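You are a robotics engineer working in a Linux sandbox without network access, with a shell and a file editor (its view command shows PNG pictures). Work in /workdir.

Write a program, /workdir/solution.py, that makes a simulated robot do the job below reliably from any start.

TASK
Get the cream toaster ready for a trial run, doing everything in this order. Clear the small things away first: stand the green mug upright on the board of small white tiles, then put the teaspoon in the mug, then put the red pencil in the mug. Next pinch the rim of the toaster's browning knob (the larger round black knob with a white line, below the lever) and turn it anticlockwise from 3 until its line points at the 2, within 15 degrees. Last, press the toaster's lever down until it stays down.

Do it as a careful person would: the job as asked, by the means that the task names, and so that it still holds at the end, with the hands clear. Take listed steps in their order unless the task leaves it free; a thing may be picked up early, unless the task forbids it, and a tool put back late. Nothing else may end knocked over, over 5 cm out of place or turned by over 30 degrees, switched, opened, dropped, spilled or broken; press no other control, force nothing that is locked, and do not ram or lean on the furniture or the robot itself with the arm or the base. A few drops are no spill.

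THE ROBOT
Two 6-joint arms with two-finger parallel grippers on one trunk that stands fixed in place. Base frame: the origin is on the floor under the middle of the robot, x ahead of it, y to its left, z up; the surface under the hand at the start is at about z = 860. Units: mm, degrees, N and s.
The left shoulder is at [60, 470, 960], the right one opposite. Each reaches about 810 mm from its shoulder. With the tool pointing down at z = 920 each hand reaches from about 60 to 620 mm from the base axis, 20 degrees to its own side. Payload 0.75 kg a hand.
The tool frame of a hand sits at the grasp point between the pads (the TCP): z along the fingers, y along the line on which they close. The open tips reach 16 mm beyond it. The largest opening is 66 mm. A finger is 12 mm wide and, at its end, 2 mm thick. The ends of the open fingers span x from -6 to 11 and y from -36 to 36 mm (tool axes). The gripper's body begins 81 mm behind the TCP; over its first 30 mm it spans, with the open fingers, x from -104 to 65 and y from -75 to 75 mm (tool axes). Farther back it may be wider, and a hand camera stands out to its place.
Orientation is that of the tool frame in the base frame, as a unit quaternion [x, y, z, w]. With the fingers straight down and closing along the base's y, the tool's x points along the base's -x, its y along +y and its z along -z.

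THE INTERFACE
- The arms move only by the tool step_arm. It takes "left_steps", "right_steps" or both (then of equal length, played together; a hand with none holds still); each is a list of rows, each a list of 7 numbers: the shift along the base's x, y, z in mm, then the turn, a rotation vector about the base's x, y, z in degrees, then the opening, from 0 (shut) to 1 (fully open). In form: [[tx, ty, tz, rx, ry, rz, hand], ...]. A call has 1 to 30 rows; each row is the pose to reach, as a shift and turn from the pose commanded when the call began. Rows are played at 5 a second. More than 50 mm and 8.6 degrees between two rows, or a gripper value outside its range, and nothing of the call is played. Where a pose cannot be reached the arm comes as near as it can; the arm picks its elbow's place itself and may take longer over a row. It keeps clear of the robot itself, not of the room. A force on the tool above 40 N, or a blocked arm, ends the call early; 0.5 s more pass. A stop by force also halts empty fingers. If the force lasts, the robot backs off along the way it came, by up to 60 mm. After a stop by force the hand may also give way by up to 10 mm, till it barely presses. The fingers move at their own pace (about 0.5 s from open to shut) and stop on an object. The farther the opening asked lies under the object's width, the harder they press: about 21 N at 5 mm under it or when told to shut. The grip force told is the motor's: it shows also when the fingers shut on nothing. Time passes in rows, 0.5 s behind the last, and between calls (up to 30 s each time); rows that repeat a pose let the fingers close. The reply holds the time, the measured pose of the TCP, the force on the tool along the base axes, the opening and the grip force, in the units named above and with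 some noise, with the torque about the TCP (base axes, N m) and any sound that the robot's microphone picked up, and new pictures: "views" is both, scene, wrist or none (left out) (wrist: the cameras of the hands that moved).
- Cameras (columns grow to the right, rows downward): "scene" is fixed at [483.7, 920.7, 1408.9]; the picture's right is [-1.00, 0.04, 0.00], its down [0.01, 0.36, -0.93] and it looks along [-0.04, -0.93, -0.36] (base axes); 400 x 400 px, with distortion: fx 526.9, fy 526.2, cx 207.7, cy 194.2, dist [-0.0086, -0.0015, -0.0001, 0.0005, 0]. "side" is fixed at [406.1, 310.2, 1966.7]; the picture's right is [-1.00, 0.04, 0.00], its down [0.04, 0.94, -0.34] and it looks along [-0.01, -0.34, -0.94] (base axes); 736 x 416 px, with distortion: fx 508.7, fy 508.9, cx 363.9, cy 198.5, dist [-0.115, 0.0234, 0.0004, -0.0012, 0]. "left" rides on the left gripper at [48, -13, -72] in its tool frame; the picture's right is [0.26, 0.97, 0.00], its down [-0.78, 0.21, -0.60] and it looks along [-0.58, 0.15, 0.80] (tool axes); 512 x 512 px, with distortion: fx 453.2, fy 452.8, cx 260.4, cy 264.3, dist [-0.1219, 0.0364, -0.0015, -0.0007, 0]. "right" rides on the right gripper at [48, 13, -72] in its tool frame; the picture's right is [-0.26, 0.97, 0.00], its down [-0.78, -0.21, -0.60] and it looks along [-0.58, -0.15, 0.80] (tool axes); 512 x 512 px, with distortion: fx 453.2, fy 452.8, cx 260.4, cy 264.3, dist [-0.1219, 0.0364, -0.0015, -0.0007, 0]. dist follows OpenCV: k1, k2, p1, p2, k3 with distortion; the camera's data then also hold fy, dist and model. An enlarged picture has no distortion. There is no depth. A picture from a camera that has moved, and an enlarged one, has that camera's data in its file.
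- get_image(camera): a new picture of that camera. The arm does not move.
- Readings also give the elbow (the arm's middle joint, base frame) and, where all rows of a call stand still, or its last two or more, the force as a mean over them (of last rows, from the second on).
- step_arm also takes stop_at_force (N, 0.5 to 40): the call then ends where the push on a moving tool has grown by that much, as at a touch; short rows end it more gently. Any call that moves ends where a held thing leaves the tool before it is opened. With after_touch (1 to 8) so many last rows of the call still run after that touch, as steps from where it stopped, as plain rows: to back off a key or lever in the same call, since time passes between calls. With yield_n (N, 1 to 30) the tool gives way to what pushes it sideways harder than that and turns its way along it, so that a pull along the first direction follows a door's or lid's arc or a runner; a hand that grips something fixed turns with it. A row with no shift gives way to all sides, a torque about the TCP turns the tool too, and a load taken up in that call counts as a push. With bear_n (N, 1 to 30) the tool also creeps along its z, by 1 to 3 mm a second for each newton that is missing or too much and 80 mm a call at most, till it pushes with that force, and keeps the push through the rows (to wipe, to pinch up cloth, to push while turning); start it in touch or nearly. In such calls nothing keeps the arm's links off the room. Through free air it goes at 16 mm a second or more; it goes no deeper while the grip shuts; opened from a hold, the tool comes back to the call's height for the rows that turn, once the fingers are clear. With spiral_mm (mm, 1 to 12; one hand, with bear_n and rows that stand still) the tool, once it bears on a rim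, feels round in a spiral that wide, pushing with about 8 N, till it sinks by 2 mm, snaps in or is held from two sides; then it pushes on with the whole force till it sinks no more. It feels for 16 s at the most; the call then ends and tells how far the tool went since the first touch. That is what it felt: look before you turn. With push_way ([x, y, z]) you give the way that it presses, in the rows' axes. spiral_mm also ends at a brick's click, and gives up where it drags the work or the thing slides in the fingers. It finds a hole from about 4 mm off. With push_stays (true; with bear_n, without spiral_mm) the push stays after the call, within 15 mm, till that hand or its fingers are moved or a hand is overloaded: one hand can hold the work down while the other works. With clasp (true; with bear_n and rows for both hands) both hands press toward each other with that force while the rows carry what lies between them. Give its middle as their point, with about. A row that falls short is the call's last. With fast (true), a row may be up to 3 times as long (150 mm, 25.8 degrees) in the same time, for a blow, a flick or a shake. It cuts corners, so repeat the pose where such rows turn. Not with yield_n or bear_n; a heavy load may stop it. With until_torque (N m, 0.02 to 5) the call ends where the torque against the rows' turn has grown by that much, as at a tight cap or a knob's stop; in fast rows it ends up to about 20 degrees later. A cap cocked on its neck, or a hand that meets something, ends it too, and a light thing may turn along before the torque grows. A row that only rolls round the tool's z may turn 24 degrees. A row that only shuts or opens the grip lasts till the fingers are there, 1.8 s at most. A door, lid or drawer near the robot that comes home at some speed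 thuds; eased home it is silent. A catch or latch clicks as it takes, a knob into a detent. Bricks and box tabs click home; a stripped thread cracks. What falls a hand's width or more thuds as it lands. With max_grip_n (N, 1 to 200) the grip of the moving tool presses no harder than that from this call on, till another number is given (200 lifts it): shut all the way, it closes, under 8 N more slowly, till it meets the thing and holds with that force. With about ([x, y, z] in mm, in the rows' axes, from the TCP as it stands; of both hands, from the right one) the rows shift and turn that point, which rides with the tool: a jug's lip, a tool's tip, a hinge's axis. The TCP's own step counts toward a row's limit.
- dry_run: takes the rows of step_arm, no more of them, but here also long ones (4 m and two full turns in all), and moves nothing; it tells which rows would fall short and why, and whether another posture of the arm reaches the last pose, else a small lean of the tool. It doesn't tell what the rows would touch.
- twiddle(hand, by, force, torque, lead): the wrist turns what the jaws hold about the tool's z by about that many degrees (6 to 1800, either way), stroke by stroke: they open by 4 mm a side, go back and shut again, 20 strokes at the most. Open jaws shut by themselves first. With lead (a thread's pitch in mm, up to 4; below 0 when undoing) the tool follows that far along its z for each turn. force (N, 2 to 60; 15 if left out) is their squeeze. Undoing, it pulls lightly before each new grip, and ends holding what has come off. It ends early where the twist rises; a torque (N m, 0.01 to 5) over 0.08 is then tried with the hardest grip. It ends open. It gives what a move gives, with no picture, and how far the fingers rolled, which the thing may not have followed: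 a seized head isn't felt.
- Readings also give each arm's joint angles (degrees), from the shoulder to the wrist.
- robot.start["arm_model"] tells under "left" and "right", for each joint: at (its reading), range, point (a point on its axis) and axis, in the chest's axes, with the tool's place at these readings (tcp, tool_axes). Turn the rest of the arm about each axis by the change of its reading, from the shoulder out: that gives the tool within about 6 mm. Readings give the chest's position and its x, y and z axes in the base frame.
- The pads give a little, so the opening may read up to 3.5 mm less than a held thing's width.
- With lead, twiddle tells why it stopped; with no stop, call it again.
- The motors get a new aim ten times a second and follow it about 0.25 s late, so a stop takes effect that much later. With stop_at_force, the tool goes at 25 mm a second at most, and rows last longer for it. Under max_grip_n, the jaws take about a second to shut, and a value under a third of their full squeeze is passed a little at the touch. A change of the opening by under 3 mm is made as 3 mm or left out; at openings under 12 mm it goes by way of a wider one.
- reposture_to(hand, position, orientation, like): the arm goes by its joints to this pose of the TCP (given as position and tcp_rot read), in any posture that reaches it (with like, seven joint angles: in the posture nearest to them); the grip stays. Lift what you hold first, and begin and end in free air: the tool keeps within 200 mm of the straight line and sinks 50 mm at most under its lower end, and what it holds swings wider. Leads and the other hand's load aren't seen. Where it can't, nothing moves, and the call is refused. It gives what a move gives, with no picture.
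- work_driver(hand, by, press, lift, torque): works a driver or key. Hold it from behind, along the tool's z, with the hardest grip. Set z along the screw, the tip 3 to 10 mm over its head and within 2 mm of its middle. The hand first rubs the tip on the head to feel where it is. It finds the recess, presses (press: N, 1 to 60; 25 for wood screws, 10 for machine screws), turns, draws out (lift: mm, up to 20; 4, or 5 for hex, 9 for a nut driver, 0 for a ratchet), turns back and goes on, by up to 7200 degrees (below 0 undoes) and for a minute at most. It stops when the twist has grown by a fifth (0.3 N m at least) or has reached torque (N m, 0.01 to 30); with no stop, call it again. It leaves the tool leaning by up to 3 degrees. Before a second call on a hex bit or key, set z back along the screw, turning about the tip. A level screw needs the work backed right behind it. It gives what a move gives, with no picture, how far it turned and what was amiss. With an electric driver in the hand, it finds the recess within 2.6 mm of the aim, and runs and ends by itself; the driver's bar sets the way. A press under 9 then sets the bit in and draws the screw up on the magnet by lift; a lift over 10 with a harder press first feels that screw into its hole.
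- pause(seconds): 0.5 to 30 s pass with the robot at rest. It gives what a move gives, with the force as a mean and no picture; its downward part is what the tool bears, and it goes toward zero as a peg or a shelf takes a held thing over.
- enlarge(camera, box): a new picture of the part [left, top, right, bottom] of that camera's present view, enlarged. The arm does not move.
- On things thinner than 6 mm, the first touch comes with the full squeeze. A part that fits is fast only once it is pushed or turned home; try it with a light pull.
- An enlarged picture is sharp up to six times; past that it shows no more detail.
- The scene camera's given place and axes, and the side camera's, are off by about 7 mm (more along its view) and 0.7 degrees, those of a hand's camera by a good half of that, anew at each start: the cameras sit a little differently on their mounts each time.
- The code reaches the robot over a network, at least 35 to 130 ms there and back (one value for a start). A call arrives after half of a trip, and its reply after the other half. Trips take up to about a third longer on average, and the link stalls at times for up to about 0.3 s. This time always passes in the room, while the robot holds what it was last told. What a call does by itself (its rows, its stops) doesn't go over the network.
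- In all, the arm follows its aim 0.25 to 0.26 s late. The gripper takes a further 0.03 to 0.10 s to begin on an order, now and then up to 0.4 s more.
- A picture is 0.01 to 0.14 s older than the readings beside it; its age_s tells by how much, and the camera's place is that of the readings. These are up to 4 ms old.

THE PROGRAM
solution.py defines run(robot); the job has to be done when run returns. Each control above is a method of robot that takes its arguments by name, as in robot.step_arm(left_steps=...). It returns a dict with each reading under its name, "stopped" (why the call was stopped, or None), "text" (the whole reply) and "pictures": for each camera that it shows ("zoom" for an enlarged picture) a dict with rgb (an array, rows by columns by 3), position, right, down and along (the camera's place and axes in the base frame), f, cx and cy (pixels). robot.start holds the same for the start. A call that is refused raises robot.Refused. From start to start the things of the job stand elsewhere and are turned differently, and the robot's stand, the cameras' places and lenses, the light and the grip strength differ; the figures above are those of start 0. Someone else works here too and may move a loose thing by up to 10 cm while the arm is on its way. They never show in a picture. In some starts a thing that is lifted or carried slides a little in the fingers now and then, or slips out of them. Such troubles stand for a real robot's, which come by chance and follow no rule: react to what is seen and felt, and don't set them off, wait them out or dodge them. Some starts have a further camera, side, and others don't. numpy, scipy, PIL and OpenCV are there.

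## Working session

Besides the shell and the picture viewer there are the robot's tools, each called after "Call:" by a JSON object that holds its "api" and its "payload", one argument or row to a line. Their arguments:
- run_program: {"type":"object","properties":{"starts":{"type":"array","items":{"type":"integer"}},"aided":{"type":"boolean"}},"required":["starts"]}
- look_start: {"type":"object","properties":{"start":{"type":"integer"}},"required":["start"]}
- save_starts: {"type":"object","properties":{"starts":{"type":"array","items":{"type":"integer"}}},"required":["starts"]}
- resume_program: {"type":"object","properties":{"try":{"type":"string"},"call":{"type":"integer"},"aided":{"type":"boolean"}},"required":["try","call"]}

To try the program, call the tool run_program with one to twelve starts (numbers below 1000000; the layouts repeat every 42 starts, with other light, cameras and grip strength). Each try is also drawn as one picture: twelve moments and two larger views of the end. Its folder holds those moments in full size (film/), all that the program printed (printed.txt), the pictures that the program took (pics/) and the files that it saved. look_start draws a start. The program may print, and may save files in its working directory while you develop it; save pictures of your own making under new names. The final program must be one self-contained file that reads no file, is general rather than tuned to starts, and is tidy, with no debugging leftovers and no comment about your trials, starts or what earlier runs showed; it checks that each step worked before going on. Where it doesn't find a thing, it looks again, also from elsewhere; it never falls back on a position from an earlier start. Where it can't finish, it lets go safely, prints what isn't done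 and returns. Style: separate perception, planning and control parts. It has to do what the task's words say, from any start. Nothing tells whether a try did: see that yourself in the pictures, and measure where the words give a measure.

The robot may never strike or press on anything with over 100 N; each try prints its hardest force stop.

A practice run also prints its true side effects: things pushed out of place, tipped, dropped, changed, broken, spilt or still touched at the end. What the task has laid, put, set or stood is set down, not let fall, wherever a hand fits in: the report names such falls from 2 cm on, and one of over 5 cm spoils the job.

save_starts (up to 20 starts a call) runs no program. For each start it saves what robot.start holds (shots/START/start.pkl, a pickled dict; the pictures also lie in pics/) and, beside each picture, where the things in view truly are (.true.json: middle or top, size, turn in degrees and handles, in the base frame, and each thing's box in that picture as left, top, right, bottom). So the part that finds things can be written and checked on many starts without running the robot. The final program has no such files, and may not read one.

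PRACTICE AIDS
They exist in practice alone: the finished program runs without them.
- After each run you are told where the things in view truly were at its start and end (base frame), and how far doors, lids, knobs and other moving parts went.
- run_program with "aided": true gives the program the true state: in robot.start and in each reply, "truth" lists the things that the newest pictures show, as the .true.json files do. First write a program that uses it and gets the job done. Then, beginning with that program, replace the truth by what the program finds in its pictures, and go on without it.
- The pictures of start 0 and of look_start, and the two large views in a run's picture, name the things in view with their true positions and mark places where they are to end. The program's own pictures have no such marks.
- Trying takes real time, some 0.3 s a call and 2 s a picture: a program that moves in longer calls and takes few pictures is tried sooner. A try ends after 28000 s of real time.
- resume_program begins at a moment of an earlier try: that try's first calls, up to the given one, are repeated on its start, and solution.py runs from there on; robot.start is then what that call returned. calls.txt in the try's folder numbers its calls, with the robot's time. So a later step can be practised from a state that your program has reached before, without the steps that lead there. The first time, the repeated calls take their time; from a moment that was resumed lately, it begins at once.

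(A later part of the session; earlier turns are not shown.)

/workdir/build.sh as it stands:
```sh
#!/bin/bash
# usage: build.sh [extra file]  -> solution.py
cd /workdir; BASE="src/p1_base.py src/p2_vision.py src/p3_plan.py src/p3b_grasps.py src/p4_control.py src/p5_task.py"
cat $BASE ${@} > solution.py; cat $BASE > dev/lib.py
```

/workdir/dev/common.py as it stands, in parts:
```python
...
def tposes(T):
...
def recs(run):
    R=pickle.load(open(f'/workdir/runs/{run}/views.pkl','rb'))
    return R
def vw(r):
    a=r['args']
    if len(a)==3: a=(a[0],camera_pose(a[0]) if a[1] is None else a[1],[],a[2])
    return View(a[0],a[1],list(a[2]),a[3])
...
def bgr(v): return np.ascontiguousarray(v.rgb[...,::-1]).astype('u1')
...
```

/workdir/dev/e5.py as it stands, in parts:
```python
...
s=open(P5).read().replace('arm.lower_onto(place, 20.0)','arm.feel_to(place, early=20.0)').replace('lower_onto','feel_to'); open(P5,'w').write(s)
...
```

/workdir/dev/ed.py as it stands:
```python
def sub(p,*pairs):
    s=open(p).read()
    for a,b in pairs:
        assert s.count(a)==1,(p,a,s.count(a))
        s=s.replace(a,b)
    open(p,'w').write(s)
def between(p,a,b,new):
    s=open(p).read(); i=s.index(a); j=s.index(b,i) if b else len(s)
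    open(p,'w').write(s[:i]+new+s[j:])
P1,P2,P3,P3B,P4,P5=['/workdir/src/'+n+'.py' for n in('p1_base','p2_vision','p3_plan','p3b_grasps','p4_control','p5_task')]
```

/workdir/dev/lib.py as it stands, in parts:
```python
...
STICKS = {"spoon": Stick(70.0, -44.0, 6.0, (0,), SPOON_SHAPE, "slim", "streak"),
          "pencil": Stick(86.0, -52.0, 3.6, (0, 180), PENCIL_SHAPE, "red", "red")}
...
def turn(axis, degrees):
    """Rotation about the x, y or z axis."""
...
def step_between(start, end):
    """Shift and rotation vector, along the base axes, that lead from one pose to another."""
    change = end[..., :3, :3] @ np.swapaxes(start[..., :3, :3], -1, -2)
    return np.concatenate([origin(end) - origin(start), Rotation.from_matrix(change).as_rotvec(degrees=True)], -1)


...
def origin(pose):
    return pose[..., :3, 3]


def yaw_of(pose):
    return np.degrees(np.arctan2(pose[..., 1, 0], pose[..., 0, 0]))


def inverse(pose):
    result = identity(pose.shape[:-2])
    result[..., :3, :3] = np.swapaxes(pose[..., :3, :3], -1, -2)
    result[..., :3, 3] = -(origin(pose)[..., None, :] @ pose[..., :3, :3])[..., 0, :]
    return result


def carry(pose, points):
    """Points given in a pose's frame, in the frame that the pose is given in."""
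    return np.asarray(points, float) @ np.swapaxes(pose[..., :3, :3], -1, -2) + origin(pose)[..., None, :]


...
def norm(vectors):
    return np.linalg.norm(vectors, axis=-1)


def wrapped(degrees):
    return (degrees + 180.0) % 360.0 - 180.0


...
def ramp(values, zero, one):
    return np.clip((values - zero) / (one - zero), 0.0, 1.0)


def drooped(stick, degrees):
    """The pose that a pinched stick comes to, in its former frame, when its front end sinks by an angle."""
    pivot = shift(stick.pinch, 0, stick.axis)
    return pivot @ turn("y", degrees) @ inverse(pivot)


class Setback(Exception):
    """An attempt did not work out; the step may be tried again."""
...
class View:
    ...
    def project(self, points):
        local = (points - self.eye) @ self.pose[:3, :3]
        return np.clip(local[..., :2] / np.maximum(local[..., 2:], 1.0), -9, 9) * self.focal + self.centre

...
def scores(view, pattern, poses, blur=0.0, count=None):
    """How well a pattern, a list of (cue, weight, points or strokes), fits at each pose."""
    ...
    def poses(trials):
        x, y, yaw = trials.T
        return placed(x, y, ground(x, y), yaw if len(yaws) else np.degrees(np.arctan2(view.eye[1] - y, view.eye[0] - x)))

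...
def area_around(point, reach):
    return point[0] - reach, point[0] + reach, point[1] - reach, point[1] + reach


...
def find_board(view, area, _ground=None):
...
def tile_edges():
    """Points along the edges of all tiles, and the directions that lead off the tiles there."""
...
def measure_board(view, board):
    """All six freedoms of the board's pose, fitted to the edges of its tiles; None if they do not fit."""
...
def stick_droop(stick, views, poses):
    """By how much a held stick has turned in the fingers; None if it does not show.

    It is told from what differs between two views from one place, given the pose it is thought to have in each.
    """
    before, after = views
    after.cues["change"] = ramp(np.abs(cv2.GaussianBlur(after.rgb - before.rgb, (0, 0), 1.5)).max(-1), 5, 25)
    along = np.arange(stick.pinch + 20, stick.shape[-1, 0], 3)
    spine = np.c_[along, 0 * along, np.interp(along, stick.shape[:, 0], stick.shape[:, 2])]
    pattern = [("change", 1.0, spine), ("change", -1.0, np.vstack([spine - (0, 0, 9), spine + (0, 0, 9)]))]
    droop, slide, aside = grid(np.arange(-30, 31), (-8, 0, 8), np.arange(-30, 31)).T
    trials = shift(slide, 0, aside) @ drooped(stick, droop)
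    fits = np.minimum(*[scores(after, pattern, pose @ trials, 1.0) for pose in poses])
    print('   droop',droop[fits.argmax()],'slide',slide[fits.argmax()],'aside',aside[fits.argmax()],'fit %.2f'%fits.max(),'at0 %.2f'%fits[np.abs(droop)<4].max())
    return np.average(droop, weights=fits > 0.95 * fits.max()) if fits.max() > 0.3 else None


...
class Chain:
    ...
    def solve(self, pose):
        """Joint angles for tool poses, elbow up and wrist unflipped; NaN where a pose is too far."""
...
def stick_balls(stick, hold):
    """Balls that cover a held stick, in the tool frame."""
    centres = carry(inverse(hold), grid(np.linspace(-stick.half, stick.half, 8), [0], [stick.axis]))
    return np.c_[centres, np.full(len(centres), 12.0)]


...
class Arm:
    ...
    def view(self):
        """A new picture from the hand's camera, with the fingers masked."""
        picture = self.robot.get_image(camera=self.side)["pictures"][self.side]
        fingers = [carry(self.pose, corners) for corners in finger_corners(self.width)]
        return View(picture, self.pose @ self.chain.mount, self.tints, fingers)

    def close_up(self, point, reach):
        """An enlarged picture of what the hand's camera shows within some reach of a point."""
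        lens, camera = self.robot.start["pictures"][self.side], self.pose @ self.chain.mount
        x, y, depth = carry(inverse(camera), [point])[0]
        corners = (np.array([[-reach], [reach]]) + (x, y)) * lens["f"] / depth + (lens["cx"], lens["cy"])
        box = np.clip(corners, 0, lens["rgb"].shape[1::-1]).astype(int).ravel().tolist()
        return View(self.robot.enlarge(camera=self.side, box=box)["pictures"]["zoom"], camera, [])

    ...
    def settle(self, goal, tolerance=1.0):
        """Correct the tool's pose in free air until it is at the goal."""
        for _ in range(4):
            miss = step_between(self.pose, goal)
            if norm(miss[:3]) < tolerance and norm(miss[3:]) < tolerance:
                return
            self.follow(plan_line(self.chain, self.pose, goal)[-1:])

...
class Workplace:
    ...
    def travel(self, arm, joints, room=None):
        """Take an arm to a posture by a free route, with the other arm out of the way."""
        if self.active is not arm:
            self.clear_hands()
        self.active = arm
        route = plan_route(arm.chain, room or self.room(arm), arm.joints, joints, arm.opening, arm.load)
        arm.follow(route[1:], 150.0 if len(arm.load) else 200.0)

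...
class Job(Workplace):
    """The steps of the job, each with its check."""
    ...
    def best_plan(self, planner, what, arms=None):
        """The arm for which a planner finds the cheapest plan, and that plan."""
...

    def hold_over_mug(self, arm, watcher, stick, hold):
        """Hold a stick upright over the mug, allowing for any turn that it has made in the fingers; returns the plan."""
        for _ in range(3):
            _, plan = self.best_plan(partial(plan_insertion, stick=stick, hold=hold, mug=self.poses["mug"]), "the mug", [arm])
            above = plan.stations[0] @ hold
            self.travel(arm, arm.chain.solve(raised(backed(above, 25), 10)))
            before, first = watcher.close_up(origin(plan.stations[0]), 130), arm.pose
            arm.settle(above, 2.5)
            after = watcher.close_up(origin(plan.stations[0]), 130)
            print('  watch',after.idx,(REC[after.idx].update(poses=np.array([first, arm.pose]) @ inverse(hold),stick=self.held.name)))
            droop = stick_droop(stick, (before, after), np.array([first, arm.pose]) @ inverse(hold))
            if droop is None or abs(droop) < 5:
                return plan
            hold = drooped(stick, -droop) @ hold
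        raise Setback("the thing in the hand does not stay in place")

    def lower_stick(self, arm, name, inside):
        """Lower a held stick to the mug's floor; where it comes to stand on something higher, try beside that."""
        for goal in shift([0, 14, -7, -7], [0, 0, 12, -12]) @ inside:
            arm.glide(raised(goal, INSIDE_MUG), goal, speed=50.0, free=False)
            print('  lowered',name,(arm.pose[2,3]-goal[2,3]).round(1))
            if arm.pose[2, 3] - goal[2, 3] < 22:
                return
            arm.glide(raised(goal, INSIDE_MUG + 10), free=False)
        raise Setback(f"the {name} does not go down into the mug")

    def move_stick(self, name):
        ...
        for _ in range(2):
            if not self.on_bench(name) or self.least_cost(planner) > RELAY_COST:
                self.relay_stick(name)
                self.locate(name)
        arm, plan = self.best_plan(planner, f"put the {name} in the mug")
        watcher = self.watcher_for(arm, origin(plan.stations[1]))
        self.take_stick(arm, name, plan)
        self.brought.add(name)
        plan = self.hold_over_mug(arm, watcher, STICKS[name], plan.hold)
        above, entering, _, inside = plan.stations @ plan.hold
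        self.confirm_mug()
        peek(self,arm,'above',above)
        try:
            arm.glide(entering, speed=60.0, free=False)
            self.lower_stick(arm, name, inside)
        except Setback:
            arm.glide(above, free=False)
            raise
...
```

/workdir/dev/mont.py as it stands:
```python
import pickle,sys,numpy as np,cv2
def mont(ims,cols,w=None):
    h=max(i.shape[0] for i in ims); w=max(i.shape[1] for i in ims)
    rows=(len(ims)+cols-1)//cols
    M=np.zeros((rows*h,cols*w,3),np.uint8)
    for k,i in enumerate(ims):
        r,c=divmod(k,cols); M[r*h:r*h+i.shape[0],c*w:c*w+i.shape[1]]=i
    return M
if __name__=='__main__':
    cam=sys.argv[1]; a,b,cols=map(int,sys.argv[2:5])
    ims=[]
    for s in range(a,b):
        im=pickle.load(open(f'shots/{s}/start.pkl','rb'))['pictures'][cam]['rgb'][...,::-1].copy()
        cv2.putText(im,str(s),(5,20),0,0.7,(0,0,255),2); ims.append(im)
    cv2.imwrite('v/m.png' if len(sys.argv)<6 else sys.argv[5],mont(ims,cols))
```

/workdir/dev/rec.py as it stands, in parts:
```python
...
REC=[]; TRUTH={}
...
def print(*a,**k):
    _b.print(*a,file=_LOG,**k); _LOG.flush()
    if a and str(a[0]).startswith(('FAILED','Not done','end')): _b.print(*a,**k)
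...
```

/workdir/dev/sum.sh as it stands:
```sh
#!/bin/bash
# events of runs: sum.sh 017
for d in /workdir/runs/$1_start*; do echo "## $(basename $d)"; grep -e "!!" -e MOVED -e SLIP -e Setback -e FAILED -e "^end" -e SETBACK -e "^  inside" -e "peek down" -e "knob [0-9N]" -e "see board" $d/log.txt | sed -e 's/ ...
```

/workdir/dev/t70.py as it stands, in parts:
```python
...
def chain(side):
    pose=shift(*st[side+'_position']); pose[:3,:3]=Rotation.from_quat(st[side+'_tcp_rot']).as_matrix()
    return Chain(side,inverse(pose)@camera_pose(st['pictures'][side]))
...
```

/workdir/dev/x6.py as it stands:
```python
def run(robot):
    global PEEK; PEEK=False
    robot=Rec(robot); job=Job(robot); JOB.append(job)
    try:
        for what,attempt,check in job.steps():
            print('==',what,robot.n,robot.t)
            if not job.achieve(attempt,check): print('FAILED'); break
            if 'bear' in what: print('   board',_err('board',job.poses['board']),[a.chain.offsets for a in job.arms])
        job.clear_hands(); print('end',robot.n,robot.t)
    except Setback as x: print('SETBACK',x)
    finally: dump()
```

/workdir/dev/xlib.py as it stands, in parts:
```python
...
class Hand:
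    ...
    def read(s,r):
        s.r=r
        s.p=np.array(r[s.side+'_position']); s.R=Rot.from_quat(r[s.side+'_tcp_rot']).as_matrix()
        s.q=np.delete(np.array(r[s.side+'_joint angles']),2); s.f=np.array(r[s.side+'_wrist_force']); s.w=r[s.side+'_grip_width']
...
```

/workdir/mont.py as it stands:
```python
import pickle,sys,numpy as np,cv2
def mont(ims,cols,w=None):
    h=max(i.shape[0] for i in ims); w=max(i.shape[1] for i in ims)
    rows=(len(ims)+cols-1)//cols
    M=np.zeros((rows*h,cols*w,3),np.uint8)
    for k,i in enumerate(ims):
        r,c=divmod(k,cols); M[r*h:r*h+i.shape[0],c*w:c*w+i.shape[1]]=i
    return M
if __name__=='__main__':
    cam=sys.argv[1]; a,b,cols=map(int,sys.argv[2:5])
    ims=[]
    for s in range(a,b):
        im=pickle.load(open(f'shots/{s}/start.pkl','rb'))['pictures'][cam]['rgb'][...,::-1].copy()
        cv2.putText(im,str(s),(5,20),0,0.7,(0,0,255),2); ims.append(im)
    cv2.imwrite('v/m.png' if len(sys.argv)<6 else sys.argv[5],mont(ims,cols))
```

```bash
cd /workdir/dev && cat > e91.py <<'EOF'
from ed import *
between(P2,'    before, after = views\n','    droop, slide, aside','''    before, after = (np.log(cv2.GaussianBlur(view.rgb, (0, 0), 1.5) + 15) for view in views)
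    exposure = np.median(after - before, (0, 1))
    views[1].cues["change"] = ramp(np.abs(after - before - exposure).max(-1), 0.03, 0.15)
    along = np.arange(stick.pinch + 20, stick.shape[-1, 0], 3)
    half, height = (np.interp(along, stick.shape[:, 0], stick.shape[:, column]) for column in (1, 2))
    spine = np.c_[along, 0 * along, height - 0.4 * np.maximum(half - 4, 0)]      # a bowl hangs under its edge
    flank = np.outer(0.6 * half + 6.5, (0, 0, 1))
    pattern = [("change", 1.0, spine), ("change", -1.0, np.vstack([spine - flank, spine + flank]))]
''')
sub(P2,('scores(after, pattern, pose @ trials, 1.0)','scores(views[1], pattern, pose @ trials, 1.0)'))
between(P5,'    def hold_over_mug','    def lower_stick','''    def hold_over_mug(self, arm, watcher, name):
        """Hold a stick upright over the mug, allowing for any turn that it has made in the fingers; returns the plan."""
        stick, hold = STICKS[name], self.held.hold
        for _ in range(3):
            planner = partial(plan_insertion, stick=stick, hold=hold, mug=self.poses["mug"])
            _, plan = self.best_plan(planner, f"put the {name} in the mug", [arm])
            beside, above = plan.stations[:2] @ hold
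            middle = origin(plan.stations[:2]).mean(0)
            self.travel(arm, arm.chain.solve(beside))
            before, first = watcher.close_up(middle, 130), arm.pose
            arm.settle(above, 2.5)
            after = watcher.close_up(middle, 130)
            print('  watch',after.idx,(REC[after.idx].update(poses=np.array([first, arm.pose]) @ inverse(hold),stick=name)))
            droop = stick_droop(stick, (before, after), np.array([first, arm.pose]) @ inverse(hold))
            if droop is None or abs(droop) < 5:
                return plan
            hold = drooped(stick, -droop) @ hold
            arm.load = stick_balls(stick, hold)
        raise Setback(f"the {name} does not stay in place in the fingers")

''')
sub(P5,('''        plan = self.hold_over_mug(arm, watcher, STICKS[name], plan.hold)
        above, entering, _, inside = plan.stations @ plan.hold''','''        plan = self.hold_over_mug(arm, watcher, name)
        _, above, entering, _, inside = plan.stations @ plan.hold'''))
EOF
python e91.py; cd ..; ./build.sh dev/rec.py dev/x6.py; cd dev; cat > t75.py <<'EOF'
from common import *
import io,contextlib,re
for run in sys.argv[1:]:
    R=recs(run)
    for i,r in enumerate(R):
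        if 'poses' in r:
            a,b=vw(R[i-1]),vw(r); st=STICKS[r['stick']]
            p=r['poses'][1]; ray=origin(p)-b.eye; ray/=norm(ray); out=[]
            for wrong in(0,-15,15):
                f=io.StringIO()
                with contextlib.redirect_stdout(f): d=stick_droop(st,(a,b),r['poses']@drooped(st,-wrong))
                out.append('%5s'%(None if d is None else round(d-wrong,1))+' '+' '.join(f.getvalue().split()[2:8]))
            print(run[-3:],r['stick'][:3],'so %.2f'%abs(ray@p[:3,1]),' | '.join(out))
EOF
python t75.py 045_start{130,141,142,143,144,145}
```

```text
130 spo so 0.82   0.5 slide -8.0 aside -5.0 fit 0.74 |   0.0 slide -8.0 aside -9.0 fit 0.75 |   0.5 slide -8.0 aside -2.0 fit 0.73
130 pen so 0.39  None slide 8.0 aside -12.0 fit 0.22 |  None slide 8.0 aside -12.0 fit 0.23 |  None slide 0.0 aside -13.0 fit 0.23
141 spo so 0.83  -1.1 slide -8.0 aside -6.0 fit 0.80 |  -1.1 slide -8.0 aside -10.0 fit 0.78 |  -0.9 slide -8.0 aside -7.0 fit 0.80
141 pen so 0.83  -0.7 slide 0.0 aside -7.0 fit 0.97 |  -0.5 slide 8.0 aside -7.0 fit 0.97 |  -0.8 slide 0.0 aside -8.0 fit 0.98
142 spo so 0.85   1.6 slide 0.0 aside 4.0 fit 0.84 |   1.6 slide 0.0 aside 4.0 fit 0.85 |   1.2 slide 0.0 aside 3.0 fit 0.84
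142 pen so 0.16  None slide 8.0 aside 13.0 fit 0.11 |  None slide 8.0 aside 17.0 fit 0.11 |  None slide 0.0 aside 11.0 fit 0.10
143 spo so 0.17  None slide 8.0 aside 24.0 fit 0.11 |  None slide -8.0 aside -1.0 fit 0.07 |  None slide 8.0 aside 22.0 fit 0.09
143 pen so 0.84  -0.3 slide 8.0 aside -7.0 fit 0.97 |  -0.2 slide 8.0 aside -5.0 fit 0.97 |  -0.1 slide 8.0 aside -9.0 fit 0.97
144 spo so 0.84   2.0 slide 0.0 aside 5.0 fit 0.86 |   2.0 slide 0.0 aside 7.0 fit 0.86 |   1.5 slide 0.0 aside 6.0 fit 0.86
144 spo so 0.84  -3.5 slide 0.0 aside 6.0 fit 0.87 |  -3.9 slide 0.0 aside 6.0 fit 0.86 |  -3.5 slide 0.0 aside 6.0 fit 0.88
144 pen so 0.84   0.2 slide 8.0 aside -9.0 fit 0.99 |   0.6 slide 8.0 aside -6.0 fit 0.98 |   0.4 slide 8.0 aside -10.0 fit 0.98
145 spo so 0.18  None slide -8.0 aside -29.0 fit 0.09 |  None slide 8.0 aside -6.0 fit 0.13 |  None slide -8.0 aside -3.0 fit 0.06
145 pen so 0.84   1.2 slide 8.0 aside -3.0 fit 0.99 |   1.3 slide 8.0 aside -1.0 fit 0.99 |   1.1 slide 8.0 aside -7.0 fit 0.99
```

```bash
cd /workdir && cat > dev/x9.py <<'EOF'

_hom=Job.hold_over_mug
def _fake(s,arm,watcher,name):
    d=(16 if int(abs(s.poses['board'][0,3]))%2 else -16)*(1 if name=='spoon' else -1)
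    print('   FAKE droop',-d)
    s.held=s.held._replace(hold=drooped(STICKS[name],-d)@s.held.hold)
    return _hom(s,arm,watcher,name)
Job.hold_over_mug=_fake
EOF
./build.sh dev/rec.py dev/x6.py dev/x9.py
```

```text
(no output)
```

Call:
{"api": "run_program", "payload": {
  "starts": [146,147,148,149],
  "aided": true
}}

```text
start 146: the program ran to its end; ended at 596 s after 308 calls; force stops 0; side effects: none; picture: runs/046_start146/film.png
truly, at the start (base frame, mm): mug middle [613.0, 183.0, 907.0], turned 24.0 degrees; tile sample board middle [372.0, 286.0, 871.0], turned 0.0 degrees; teaspoon middle [429.0, -7.0, 867.0], turned -125.0 degrees; pencil middle [360.0, -137.0, 864.0], turned 34.0 degrees; toaster browning dial middle [552.0, -20.0, 898.0], turned to 100.0 degrees (shut 0.0, open 250.0); toaster lever middle [661.0, 10.0, 986.0], slid to -0.0 (shut 0.0, open 76.0); toaster cancel button middle [555.0, 40.0, 898.0], slid to -0.0 (shut 0.0, open 2.0)
truly, at the end (base frame, mm): mug middle [316.0, 309.0, 930.0], turned -31.0 degrees; tile sample board middle [372.0, 286.0, 871.0], turned 0.0 degrees; teaspoon middle [321.0, 310.0, 953.0], turned 164.0 degrees; pencil middle [319.0, 323.0, 961.0], turned 17.0 degrees; toaster browning dial middle [552.0, -20.0, 898.0], turned to 49.8 degrees (shut 0.0, open 250.0); toaster lever middle [661.0, 10.0, 911.0], slid to 75.4 (shut 0.0, open 76.0); marked panel middle [420.0, 600.0, 875.0], turned -90.0 degrees
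truly, parts that move: toaster browning dial turns from 0 (shut) to 250 (open) degrees: 100 at the start, 49.6 to 100.1 on the way, 49.8 at the end; toaster lever slides from 0 (shut) to 76 (open) mm: -0 at the start, -0 to 76 on the way, 75.4 at the end; toaster cancel button slides from 0 (shut) to 2 (open) mm: -0 at the start, -0 to -0 on the way, -0 at the end; vacuum lifter plunger slides from 0 (shut) to 20 (open) mm: -0 at the start, -0 to -0 on the way, -0 at the end; vacuum release button slides from 0 (shut) to 4 (open) mm: -0 at the start, -0 to -0 on the way, -0 at the end
end 308 595.5

start 147: the program ran to its end; ended at 505 s after 256 calls; force stops 0; side effects: none; picture: runs/046_start147/film.png
truly, at the start (base frame, mm): mug middle [648.0, 122.0, 907.0], turned 169.0 degrees; tile sample board middle [410.0, 272.0, 871.0], turned 95.0 degrees; teaspoon middle [406.0, 36.0, 867.0], turned 150.0 degrees; pencil middle [494.0, -209.0, 864.0], turned 41.0 degrees; toaster browning dial middle [573.0, -80.0, 898.0], turned to 100.0 degrees (shut 0.0, open 250.0); toaster lever middle [682.0, -50.0, 986.0], slid to -0.0 (shut 0.0, open 76.0); marked panel middle [441.0, 540.0, 875.0], turned -90.0 degrees; MDF panel middle [441.0, 830.0, 875.0], turned -90.0 degrees
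truly, at the end (base frame, mm): mug middle [398.0, 267.0, 930.0], turned -147.0 degrees; tile sample board middle [410.0, 272.0, 871.0], turned 95.0 degrees; teaspoon middle [436.0, 276.0, 954.0], turned -167.0 degrees; pencil middle [429.0, 288.0, 961.0], turned 33.0 degrees; toaster browning dial middle [572.0, -81.0, 898.0], turned to 49.9 degrees (shut 0.0, open 250.0); toaster lever middle [682.0, -50.0, 911.0], slid to 75.4 (shut 0.0, open 76.0); marked panel middle [441.0, 540.0, 875.0], turned -90.0 degrees; MDF panel middle [441.0, 830.0, 875.0], turned -90.0 degrees
truly, parts that move: toaster browning dial turns from 0 (shut) to 250 (open) degrees: 100 at the start, 49.9 to 100.7 on the way, 49.9 at the end; toaster lever slides from 0 (shut) to 76 (open) mm: -0 at the start, -0 to 75.4 on the way, 75.4 at the end; toaster cancel button slides from 0 (shut) to 2 (open) mm: -0 at the start, -0 to -0 on the way, -0 at the end; vacuum lifter plunger slides from 0 (shut) to 20 (open) mm: -0 at the start, -0 to -0 on the way, -0 at the end; vacuum release button slides from 0 (shut) to 4 (open) mm: -0 at the start, -0 to -0 on the way, -0 at the end
end 256 505.0

start 148: the program ran to its end; ended at 463 s after 225 calls; force stops 0; side effects: none; picture: runs/046_start148/film.png
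truly, at the start (base frame, mm): mug middle [643.0, 125.0, 907.0], turned -146.0 degrees; tile sample board middle [401.0, 289.0, 871.0], turned 10.0 degrees; teaspoon middle [444.0, 7.0, 867.0], turned 103.0 degrees; pencil middle [405.0, -221.0, 864.0], turned -152.0 degrees; toaster browning dial middle [552.0, -69.0, 898.0], turned to 100.0 degrees (shut 0.0, open 250.0); toaster lever middle [661.0, -39.0, 986.0], slid to -0.0 (shut 0.0, open 76.0)
truly, at the end (base frame, mm): mug middle [389.0, 301.0, 930.0], turned 137.0 degrees; tile sample board middle [401.0, 289.0, 871.0], turned 10.0 degrees; teaspoon middle [421.0, 300.0, 953.0], turned -157.0 degrees; pencil middle [421.0, 290.0, 960.0], turned -163.0 degrees; toaster browning dial middle [551.0, -70.0, 898.0], turned to 50.2 degrees (shut 0.0, open 250.0); toaster lever middle [661.0, -39.0, 911.0], slid to 75.4 (shut 0.0, open 76.0); marked panel middle [420.0, 551.0, 875.0], turned -90.0 degrees; MDF panel middle [420.0, 841.0, 875.0], turned -90.0 degrees
truly, parts that move: toaster browning dial turns from 0 (shut) to 250 (open) degrees: 100 at the start, 50.2 to 100.2 on the way, 50.2 at the end; toaster lever slides from 0 (shut) to 76 (open) mm: -0 at the start, -0 to 75.5 on the way, 75.4 at the end; toaster cancel button slides from 0 (shut) to 2 (open) mm: -0 at the start, -0 to -0 on the way, -0 at the end; vacuum lifter plunger slides from 0 (shut) to 20 (open) mm: -0 at the start, -0 to -0 on the way, -0 at the end; vacuum release button slides from 0 (shut) to 4 (open) mm: -0 at the start, -0 to -0 on the way, -0 at the end
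end 225 462.7

start 149: the program ran to its end; ended at 338 s after 214 calls; force stops 0; side effects: none; picture: runs/046_start149/film.png
truly, at the start (base frame, mm): mug middle [737.0, 170.0, 907.0], turned 10.0 degrees; tile sample board middle [470.0, 305.0, 871.0], turned -90.0 degrees; teaspoon middle [395.0, 102.0, 867.0], turned 91.0 degrees; pencil middle [475.0, -206.0, 864.0], turned 22.0 degrees; toaster browning dial middle [602.0, -25.0, 898.0], turned to 100.0 degrees (shut 0.0, open 250.0); toaster lever middle [711.0, 5.0, 986.0], slid to -0.0 (shut 0.0, open 76.0); marked panel middle [470.0, 595.0, 875.0], turned -90.0 degrees; MDF panel middle [470.0, 885.0, 875.0], turned -90.0 degrees
truly, at the end (base frame, mm): mug middle [737.0, 170.0, 907.0], turned 10.0 degrees; tile sample board middle [470.0, 305.0, 871.0], turned -90.0 degrees; teaspoon middle [395.0, 102.0, 867.0], turned 91.0 degrees; pencil middle [475.0, -206.0, 864.0], turned 22.0 degrees; toaster browning dial middle [602.0, -25.0, 898.0], turned to 100.0 degrees (shut 0.0, open 250.0); toaster lever middle [711.0, 5.0, 986.0], slid to -0.0 (shut 0.0, open 76.0); marked panel middle [470.0, 595.0, 875.0], turned -90.0 degrees
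truly, parts that move: toaster browning dial turns from 0 (shut) to 250 (open) degrees: 100 at the start, 100 to 100 on the way, 100 at the end; toaster lever slides from 0 (shut) to 76 (open) mm: -0 at the start, -0 to -0 on the way, -0 at the end; toaster cancel button slides from 0 (shut) to 2 (open) mm: -0 at the start, -0 to -0 on the way, -0 at the end
FAILED
end 214 337.8
```

```bash
cd /workdir && dev/sum.sh 046; grep -e droop runs/046_start*/log.txt | cut -c6-; echo; cat runs/046_start149/log.txt | cut -c1-200 | head -120
```

```text
## 046_start146
 MOVED mug [390, 276, 930] [316, 309, 930] calls 92 93 tilt 0;Setback: the mug is no longer where it was.; inside spoon 0.2 False; inside spoon 0.28 False; inside spoon 0.34 False;Setback: the fingers did not get hold of the spoon.; inside spoon 0.24 False; inside spoon 0.17 False; inside spoon 0.29 False; inside spoon 1 True; inside pencil 1 True; knob 98; knob 50;end 308 595.5;
## 046_start147
 MOVED mug [648, 122, 907] [654, 109, 914] calls 43 44 tilt 21; MOVED spoon [406, 36, 867] [501, 15, 867] calls 71 72 tilt 0;Setback: the fingers did not get hold of the spoon.; MOVED spoon [496, 8, 873] [498, 12, 867] calls 78 79 tilt 5; inside spoon 0.98 True; inside pencil 1 True; knob 100; knob 52;end 256 505;
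## 046_start148
 inside spoon 0.98 True; inside pencil 1 True; knob 100; knob 50;end 225 462.7;
## 046_start149
Setback: the tile board does not show well enough to calibrate the arms.;Setback: the tile board does not show well enough to calibrate the arms.;Setback: the tile board does not show well enough to calibrate the arms.;Setback: the tile board does not show well enough to calibrate the arms.;Setback: the tile board does not show well enough to calibrate the arms.;FAILED;end 214 337.8;
046_start146/log.txt:   FAKE droop 16
046_start146/log.txt:   droop 19.0 slide 0.0 aside -1.0 fit 0.85 at0 0.33
046_start146/log.txt:   droop 1.0 slide 0.0 aside -1.0 fit 0.91 at0 0.91
046_start146/log.txt:   FAKE droop 16
046_start146/log.txt:   droop 18.0 slide 0.0 aside 3.0 fit 0.79 at0 0.46
046_start146/log.txt:   droop 0.0 slide 0.0 aside 1.0 fit 0.94 at0 0.94
046_start146/log.txt:   FAKE droop -16
046_start146/log.txt:   droop -15.0 slide 0.0 aside -6.0 fit 0.98 at0 0.17
046_start146/log.txt:   droop 0.0 slide 0.0 aside -9.0 fit 0.96 at0 0.96
046_start147/log.txt:   FAKE droop -16
046_start147/log.txt:   droop -12.0 slide -8.0 aside 1.0 fit 0.90 at0 0.60
046_start147/log.txt:   droop 0.0 slide -8.0 aside 0.0 fit 0.93 at0 0.93
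046_start147/log.txt:   FAKE droop 16
046_start147/log.txt:   droop 17.0 slide 0.0 aside -9.0 fit 0.99 at0 0.16
046_start147/log.txt:   droop 0.0 slide -8.0 aside -8.0 fit 0.99 at0 0.99
046_start148/log.txt:   FAKE droop 16
046_start148/log.txt:   droop 15.0 slide -8.0 aside -2.0 fit 0.69 at0 0.30
046_start148/log.txt:   droop -1.0 slide -8.0 aside -4.0 fit 0.78 at0 0.78
046_start148/log.txt:   FAKE droop -16
046_start148/log.txt:   droop -15.0 slide 8.0 aside 1.0 fit 0.96 at0 0.18
046_start148/log.txt:   droop -1.0 slide 0.0 aside -5.0 fit 0.99 at0 0.99

== getting the bearings 0 0
   see hint board v0s 0.95 d1373 el35 [  6.7 -13.4   0.    0.9]
Setback: the tile board does not show well enough to calibrate the arms.
   see hint board v0s 0.95 d1373 el35 [  6.7 -13.4   0.    0.9]
Setback: the tile board does not show well enough to calibrate the arms.
   see hint board v0s 0.95 d1373 el35 [  6.7 -13.4   0.    0.9]
Setback: the tile board does not show well enough to calibrate the arms.
   see hint board v0s 0.95 d1373 el35 [  6.7 -13.4   0.    0.9]
Setback: the tile board does not show well enough to calibrate the arms.
   see hint board v0s 0.95 d1373 el35 [  6.7 -13.4   0.    0.9]
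Setback: the tile board does not show well enough to calibrate the arms.
FAILED
end 214 337.8
```

View /workdir/runs/046_start149/film.png

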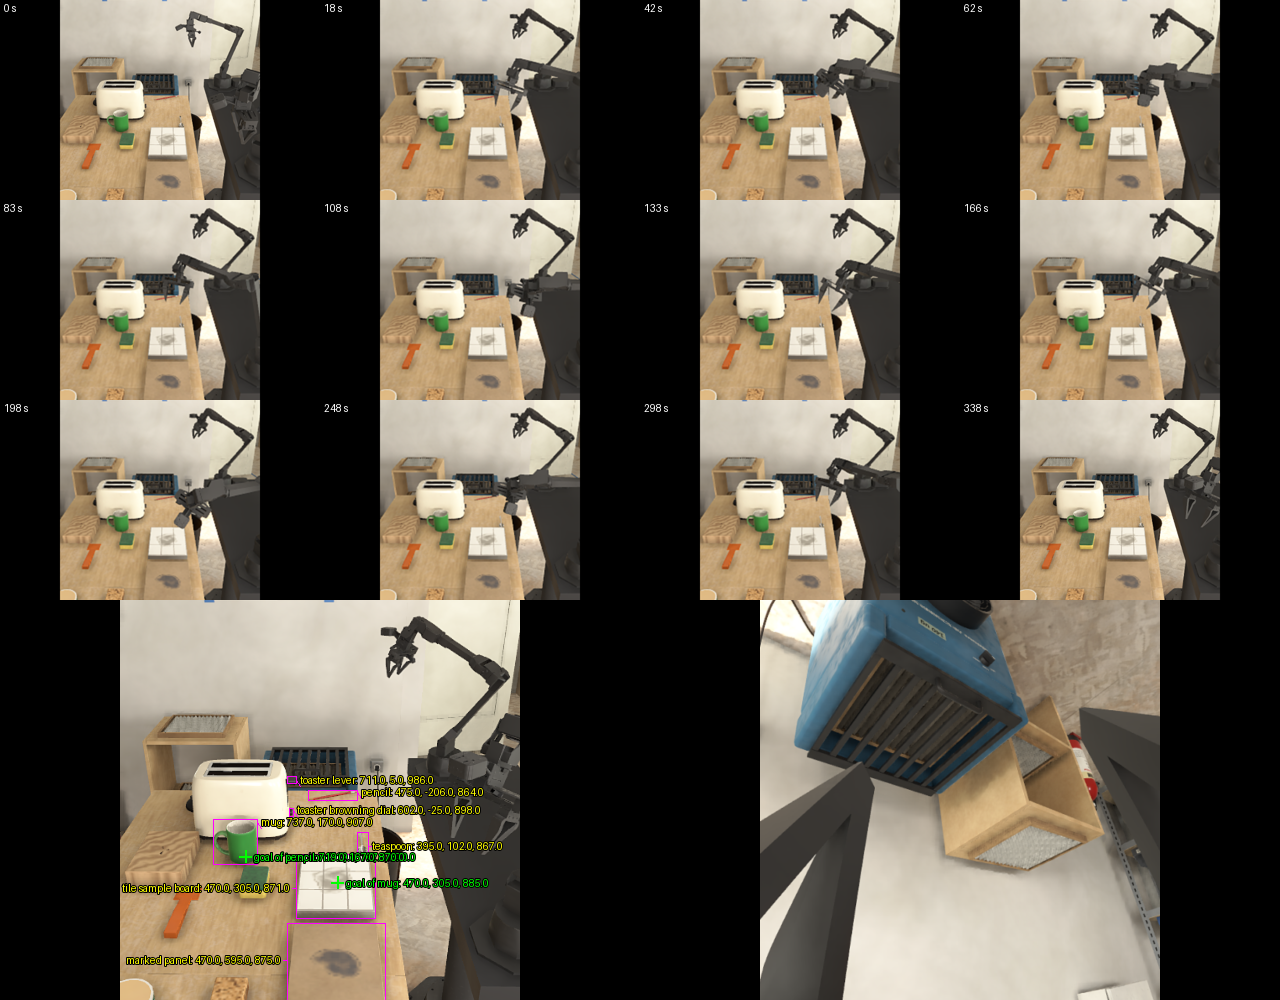

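```bash
cd /workdir/dev && cat > t76.py <<'EOF'
from common import *
R=recs(sys.argv[1]); ims=[]
for i,r in enumerate(R[:19]):
    if 'sight_board' not in r['by']: continue
    v=vw(r); P=tposes(r['truth']); b=P['board']
    seen,score=find_board(v,area_around(origin(b),130))
    m=measure_board(v,seen@turn('z',180.*(abs(wrapped(yaw_of(seen)-yaw_of(b)))>90))) if score>.3 else None
    print(i,r['side'],'%.2f'%score,step_between(b,seen)[:3],None if m is None else step_between(b,m))
    im=bgr(v)
    pts,_=tile_edges()
    for p in v.project(carry(seen if m is None else m,pts)).astype(int): cv2.circle(im,tuple(p.tolist()),1,(0,0,255) if m is None else (0,200,0),-1)
    if len(ims)<6: ims.append(im)
cv2.imwrite('/workdir/v/a.png',np.vstack([np.hstack(ims[:3]),np.hstack(ims[3:6])]))
EOF
python t76.py 046_start149
```

```text
1 left 0.38 [-19.1  15.    0. ] None
2 left 0.38 [11.7 16.1  0. ] None
3 left 0.42 [30.  11.5  0. ] None
4 left 0.42 [10.7 14.8  0. ] None
5 left 0.43 [11.1 15.8  0. ] None
6 left 0.41 [10.9 15.1  0. ] None
7 left 0.61 [-3.2 12.   0. ] [-0.4 12.5 -8.   3.5 -1.3 -1.7]
8 left 0.41 [-10.3  -6.8   0. ] None
9 left 0.41 [-11.1  -6.5   0. ] None
10 left 0.40 [-10.8  -6.3   0. ] None
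11 left 0.45 [-10.2  -6.6   0. ] None
12 left 0.41 [-10.5  -6.4   0. ] None
13 left 0.40 [-10.4  -6.6   0. ] None
14 left 0.38 [-10.7  -7.1   0. ] None
15 left 0.41 [-10.   -6.4   0. ] None
16 left 0.40 [-11.   -6.8   0. ] None
17 left 0.40 [-10.9  -6.6   0. ] None
18 left 0.47 [-10. -12.   0.] None
```

View /workdir/v/a.png

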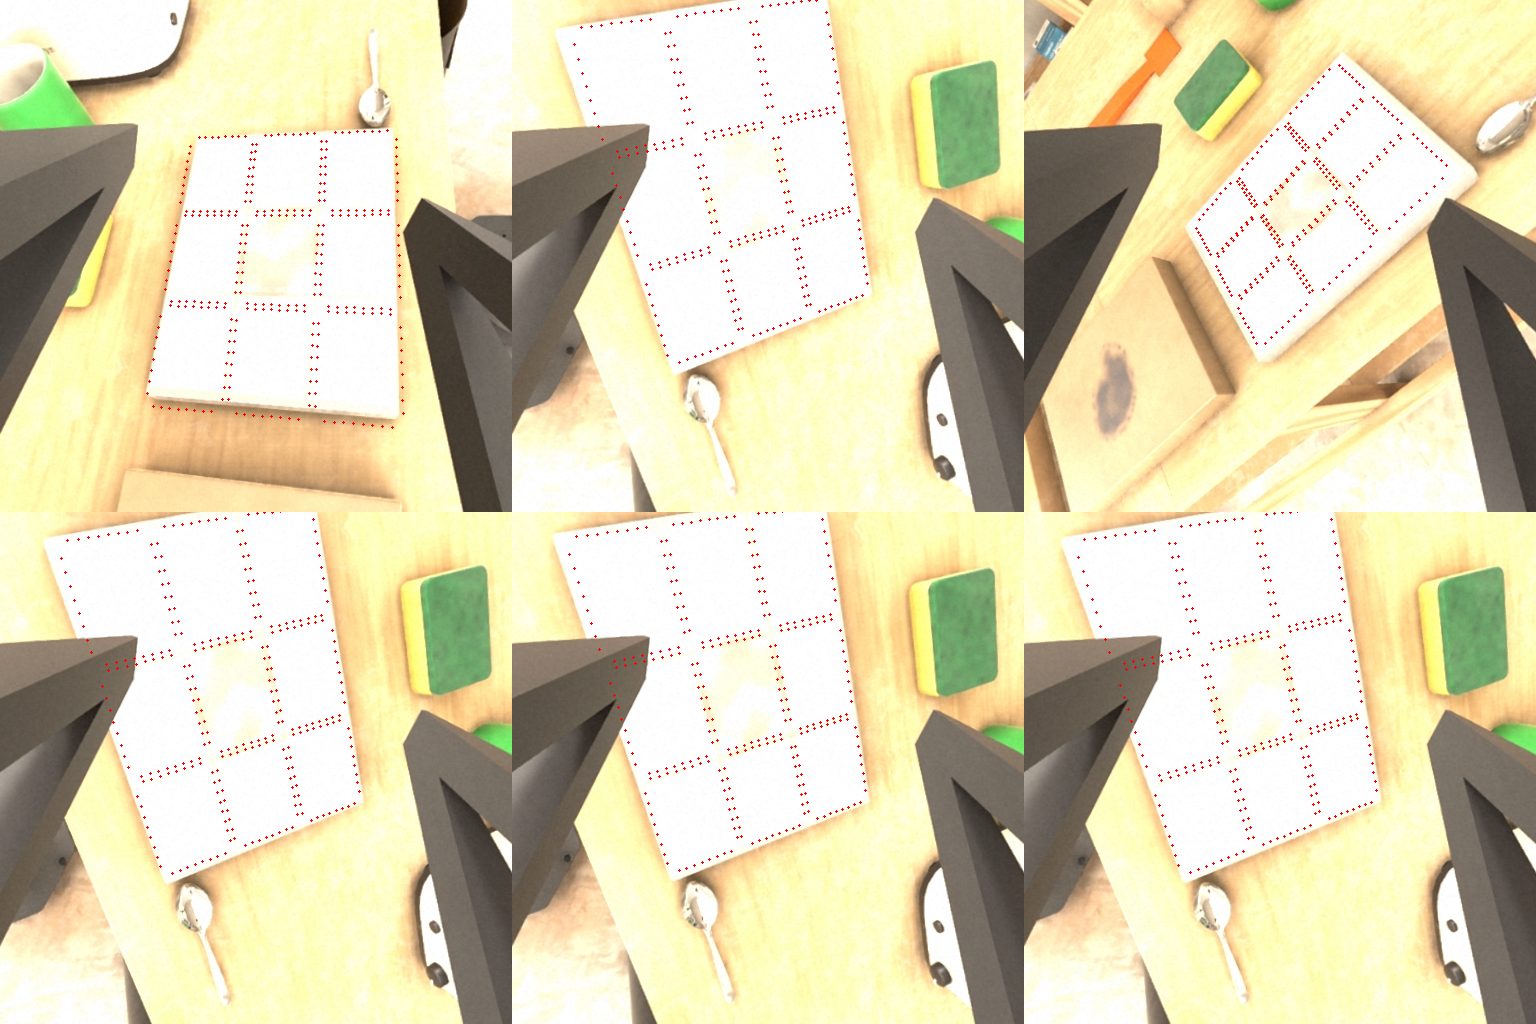

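```bash
cd /workdir/dev && cat > t77.py <<'EOF'
from common import *
import os
R=recs('046_start149')
print([ (i,r.get('side','s')[0],int(np.median(r['args'][0]['rgb'][...,1]))) for i,r in enumerate(R)][:100])
print({k:v for k,v in R[1]['args'][0].items() if k!='rgb'})
rows=[]
for d in sorted(glob.glob('/workdir/runs/0[2-4]*_start*')):
    if not os.path.exists(d+'/views.pkl'): continue
    try: R=recs(os.path.basename(d))
    except Exception as e: continue
    out=[]
    for sd in('left','right'):
        V=[r['args'][0]['rgb'] for r in R if r.get('side')==sd and 'sight_board' in r.get('by',())]
        if V: out.append((np.median([np.median(v[...,1]) for v in V]),np.median([(v[...,2]>=250).mean() for v in V]),len(V)))
    for o in out: rows.append((*o,os.path.basename(d)))
rows.sort(reverse=True)
for r in rows[:25]: print('%.0f %.2f %d %s'%r)
print(len(rows),np.percentile([r[0] for r in rows],(0,5,25,50,75,95,100)))
EOF
python t77.py; ls ../runs/046_start149 ../runs/046_start149/pics | head -30
```

```text
[(0, 's', 161), (1, 'l', 252), (2, 'l', 254), (3, 'l', 241), (4, 'l', 253), (5, 'l', 253), (6, 'l', 253), (7, 'l', 229), (8, 'l', 253), (9, 'l', 253), (10, 'l', 253), (11, 'l', 252), (12, 'l', 253), (13, 'l', 253), (14, 'l', 253), (15, 'l', 253), (16, 'l', 253), (17, 'l', 253), (18, 'l', 247), (19, 'l', 251), (20, 'l', 253), (21, 'l', 253), (22, 'l', 228), (23, 'l', 235), (24, 'l', 253), (25, 'l', 253), (26, 'l', 249), (27, 'l', 253), (28, 'l', 252), (29, 'l', 253), (30, 'l', 251), (31, 'l', 249), (32, 'l', 236), (33, 'l', 252), (34, 'l', 247), (35, 'l', 252), (36, 'l', 253), (37, 'l', 251), (38, 'l', 252), (39, 'l', 253), (40, 'l', 253), (41, 'l', 251), (42, 'l', 251), (43, 'l', 234), (44, 'l', 253), (45, 'l', 253), (46, 'l', 247), (47, 'l', 251), (48, 'l', 247),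 (49, 'l', 247), (50, 'l', 232), (51, 'l', 243), (52, 'l', 250), (53, 'l', 216), (54, 'l', 214), (55, 'l', 247), (56, 'l', 252), (57, 'l', 253), (58, 'l', 252), (59, 'l', 252), (60, 'l', 253), (61, 'l', 252), (62, 'l', 243), (63, 'l', 252), (64, 'l', 241), (65, 'l', 240), (66, 'l', 253), (67, 'l', 251), (68, 'l', 233), (69, 'l', 243), (70, 'l', 244), (71, 'l', 253), (72, 'l', 253), (73, 'l', 251), (74, 'l', 253), (75, 'l', 241), (76, 'l', 252), (77, 'l', 240), (78, 'l', 220), (79, 'l', 252), (80, 'l', 253), (81, 'l', 253), (82, 'l', 252), (83, 'l', 253), (84, 'l', 254), (85, 'l', 252), (86, 'l', 252), (87, 'l', 253), (88, 'l', 253), (89, 'l', 253), (90, 'l', 253)]
{'position': array([ 405.4,  450.8, 1194.4]), 'right': array([-1. , -0. , -0.2]), 'down': array([ 0. ,  0.9, -0.4]), 'along': array([ 0.2, -0.4, -0.9]), 'f': 453.2, 'cx': 260.4, 'cy': 264.3, 'fy': 452.8, 'dist': array([-0.1,  0. , -0. , -0. ,  0. ]), 'model': 'radial', 'age_s': 0.107}
252 0.25 90 046_start149
184 0.09 5 036_start104
180 0.05 5 036_start98
176 0.17 5 026_start67
175 0.00 5 028_start10
174 0.01 5 026_start76
172 0.05 5 029_start10
171 0.10 5 040_start127
170 0.12 5 041_start123
170 0.00 6 036_start107
168 0.11 5 045_start145
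168 0.08 5 033_start87
167 0.03 7 041_start133
166 0.12 5 040_start123
165 0.04 5 039_start116
165 0.03 5 041_start139
164 0.04 5 029_start22
163 0.01 5 033_start95
163 0.00 5 023_start9
162 0.10 5 025_start45
162 0.06 5 036_start97
162 0.02 5 025_start46
162 0.00 5 039_start114
161 0.01 5 033_start88
161 0.00 5 045_start143
235 [ 90.  119.  129.5 140.  152.  167.3 252. ]
../runs/046_start149:
calls.txt
film
film.png
log.txt
pics
printed.txt
solution.py
views.pkl

../runs/046_start149/pics:
000_left.json
000_left.png
000_right.json
000_right.png
000_scene.json
000_scene.png
000_side.json
000_side.png
007_left.json
007_left.png
012_left.json
012_left.png
015_left.json
015_left.png
018_left.json
018_left.png
020_left.json
020_left.png
022_left.json
```

```bash
cd /workdir/dev && python - <<'EOF'
import cv2,numpy as np,glob,json
d='/workdir/runs/046_start149/pics/'
ims=[cv2.resize(cv2.imread(d+f),(400,400)) for f in('000_left.png','000_right.png','000_scene.png','000_side.png')]
fs=sorted(glob.glob(d+'*_left.png'))
ims+= [cv2.resize(cv2.imread(fs[i]),(400,400)) for i in(7,22,53,78)]
cv2.imwrite('/workdir/v/a.png',np.vstack([np.hstack(ims[:4]),np.hstack(ims[4:])]))
print(open(d+'000_left.json').read()[:600])
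rows=[]
for d in sorted(glob.glob('/workdir/runs/0[2-4]*_start*')):
    for sd in('left','right'):
        fs=sorted(glob.glob(d+f'/pics/*_{sd}.png'))
        if len(fs)>5:
            a=cv2.imread(fs[0]); b=[cv2.imread(f) for f in fs[1:5]]
            rows.append((np.median([x.mean() for x in b]),a.mean(),np.median(a),np.percentile(a,90),sd,d[14:]))
rows.sort(reverse=True)
for r in rows[:8]+rows[-8:]: print('%.0f  first: mean %.0f med %.0f p90 %.0f %s %s'%r)
print(np.percentile([r[1] for r in rows],(0,5,25,50,75,95,100)))
EOF
```

```text
{"position": [189.2, 663.5, 1248.0], "right": [-0.2566, 0.9664, -0.0157], "down": [0.7855, 0.2179, 0.5792], "along": [0.5632, 0.1364, -0.815], "f": 453.2, "cx": 260.4, "cy": 264.3, "fy": 452.8, "dist": [-0.1219, 0.0364, -0.0015, -0.0007, 0], "model": "radial", "age_s": 0.104}
205  first: mean 194 med 210 p90 255 left 046_start149
161  first: mean 162 med 170 p90 253 left 036_start98
158  first: mean 168 med 179 p90 255 left 026_start67
158  first: mean 170 med 177 p90 243 left 028_start10
157  first: mean 170 med 177 p90 243 left 029_start10
156  first: mean 156 med 161 p90 252 left 040_start127
156  first: mean 146 med 159 p90 244 right 036_start104
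154  first: mean 160 med 168 p90 230 left 036_start107
107  first: mean 87 med 93 p90 142 right 040_start128
107  first: mean 101 med 103 p90 170 right 040_start123
106  first: mean 97 med 100 p90 154 right 041_start130
106  first: mean 95 med 99 p90 153 right 029_start17
104  first: mean 97 med 96 p90 160 right 025_start58
97  first: mean 84 med 84 p90 142 right 039_start113
93  first: mean 81 med 77 p90 140 right 041_start137
88  first: mean 82 med 62 p90 152 left 042_start130
[ 80.50144958  95.86458035 109.85115369 122.89361699 134.88640404
 152.87823315 193.8953743 ]
```

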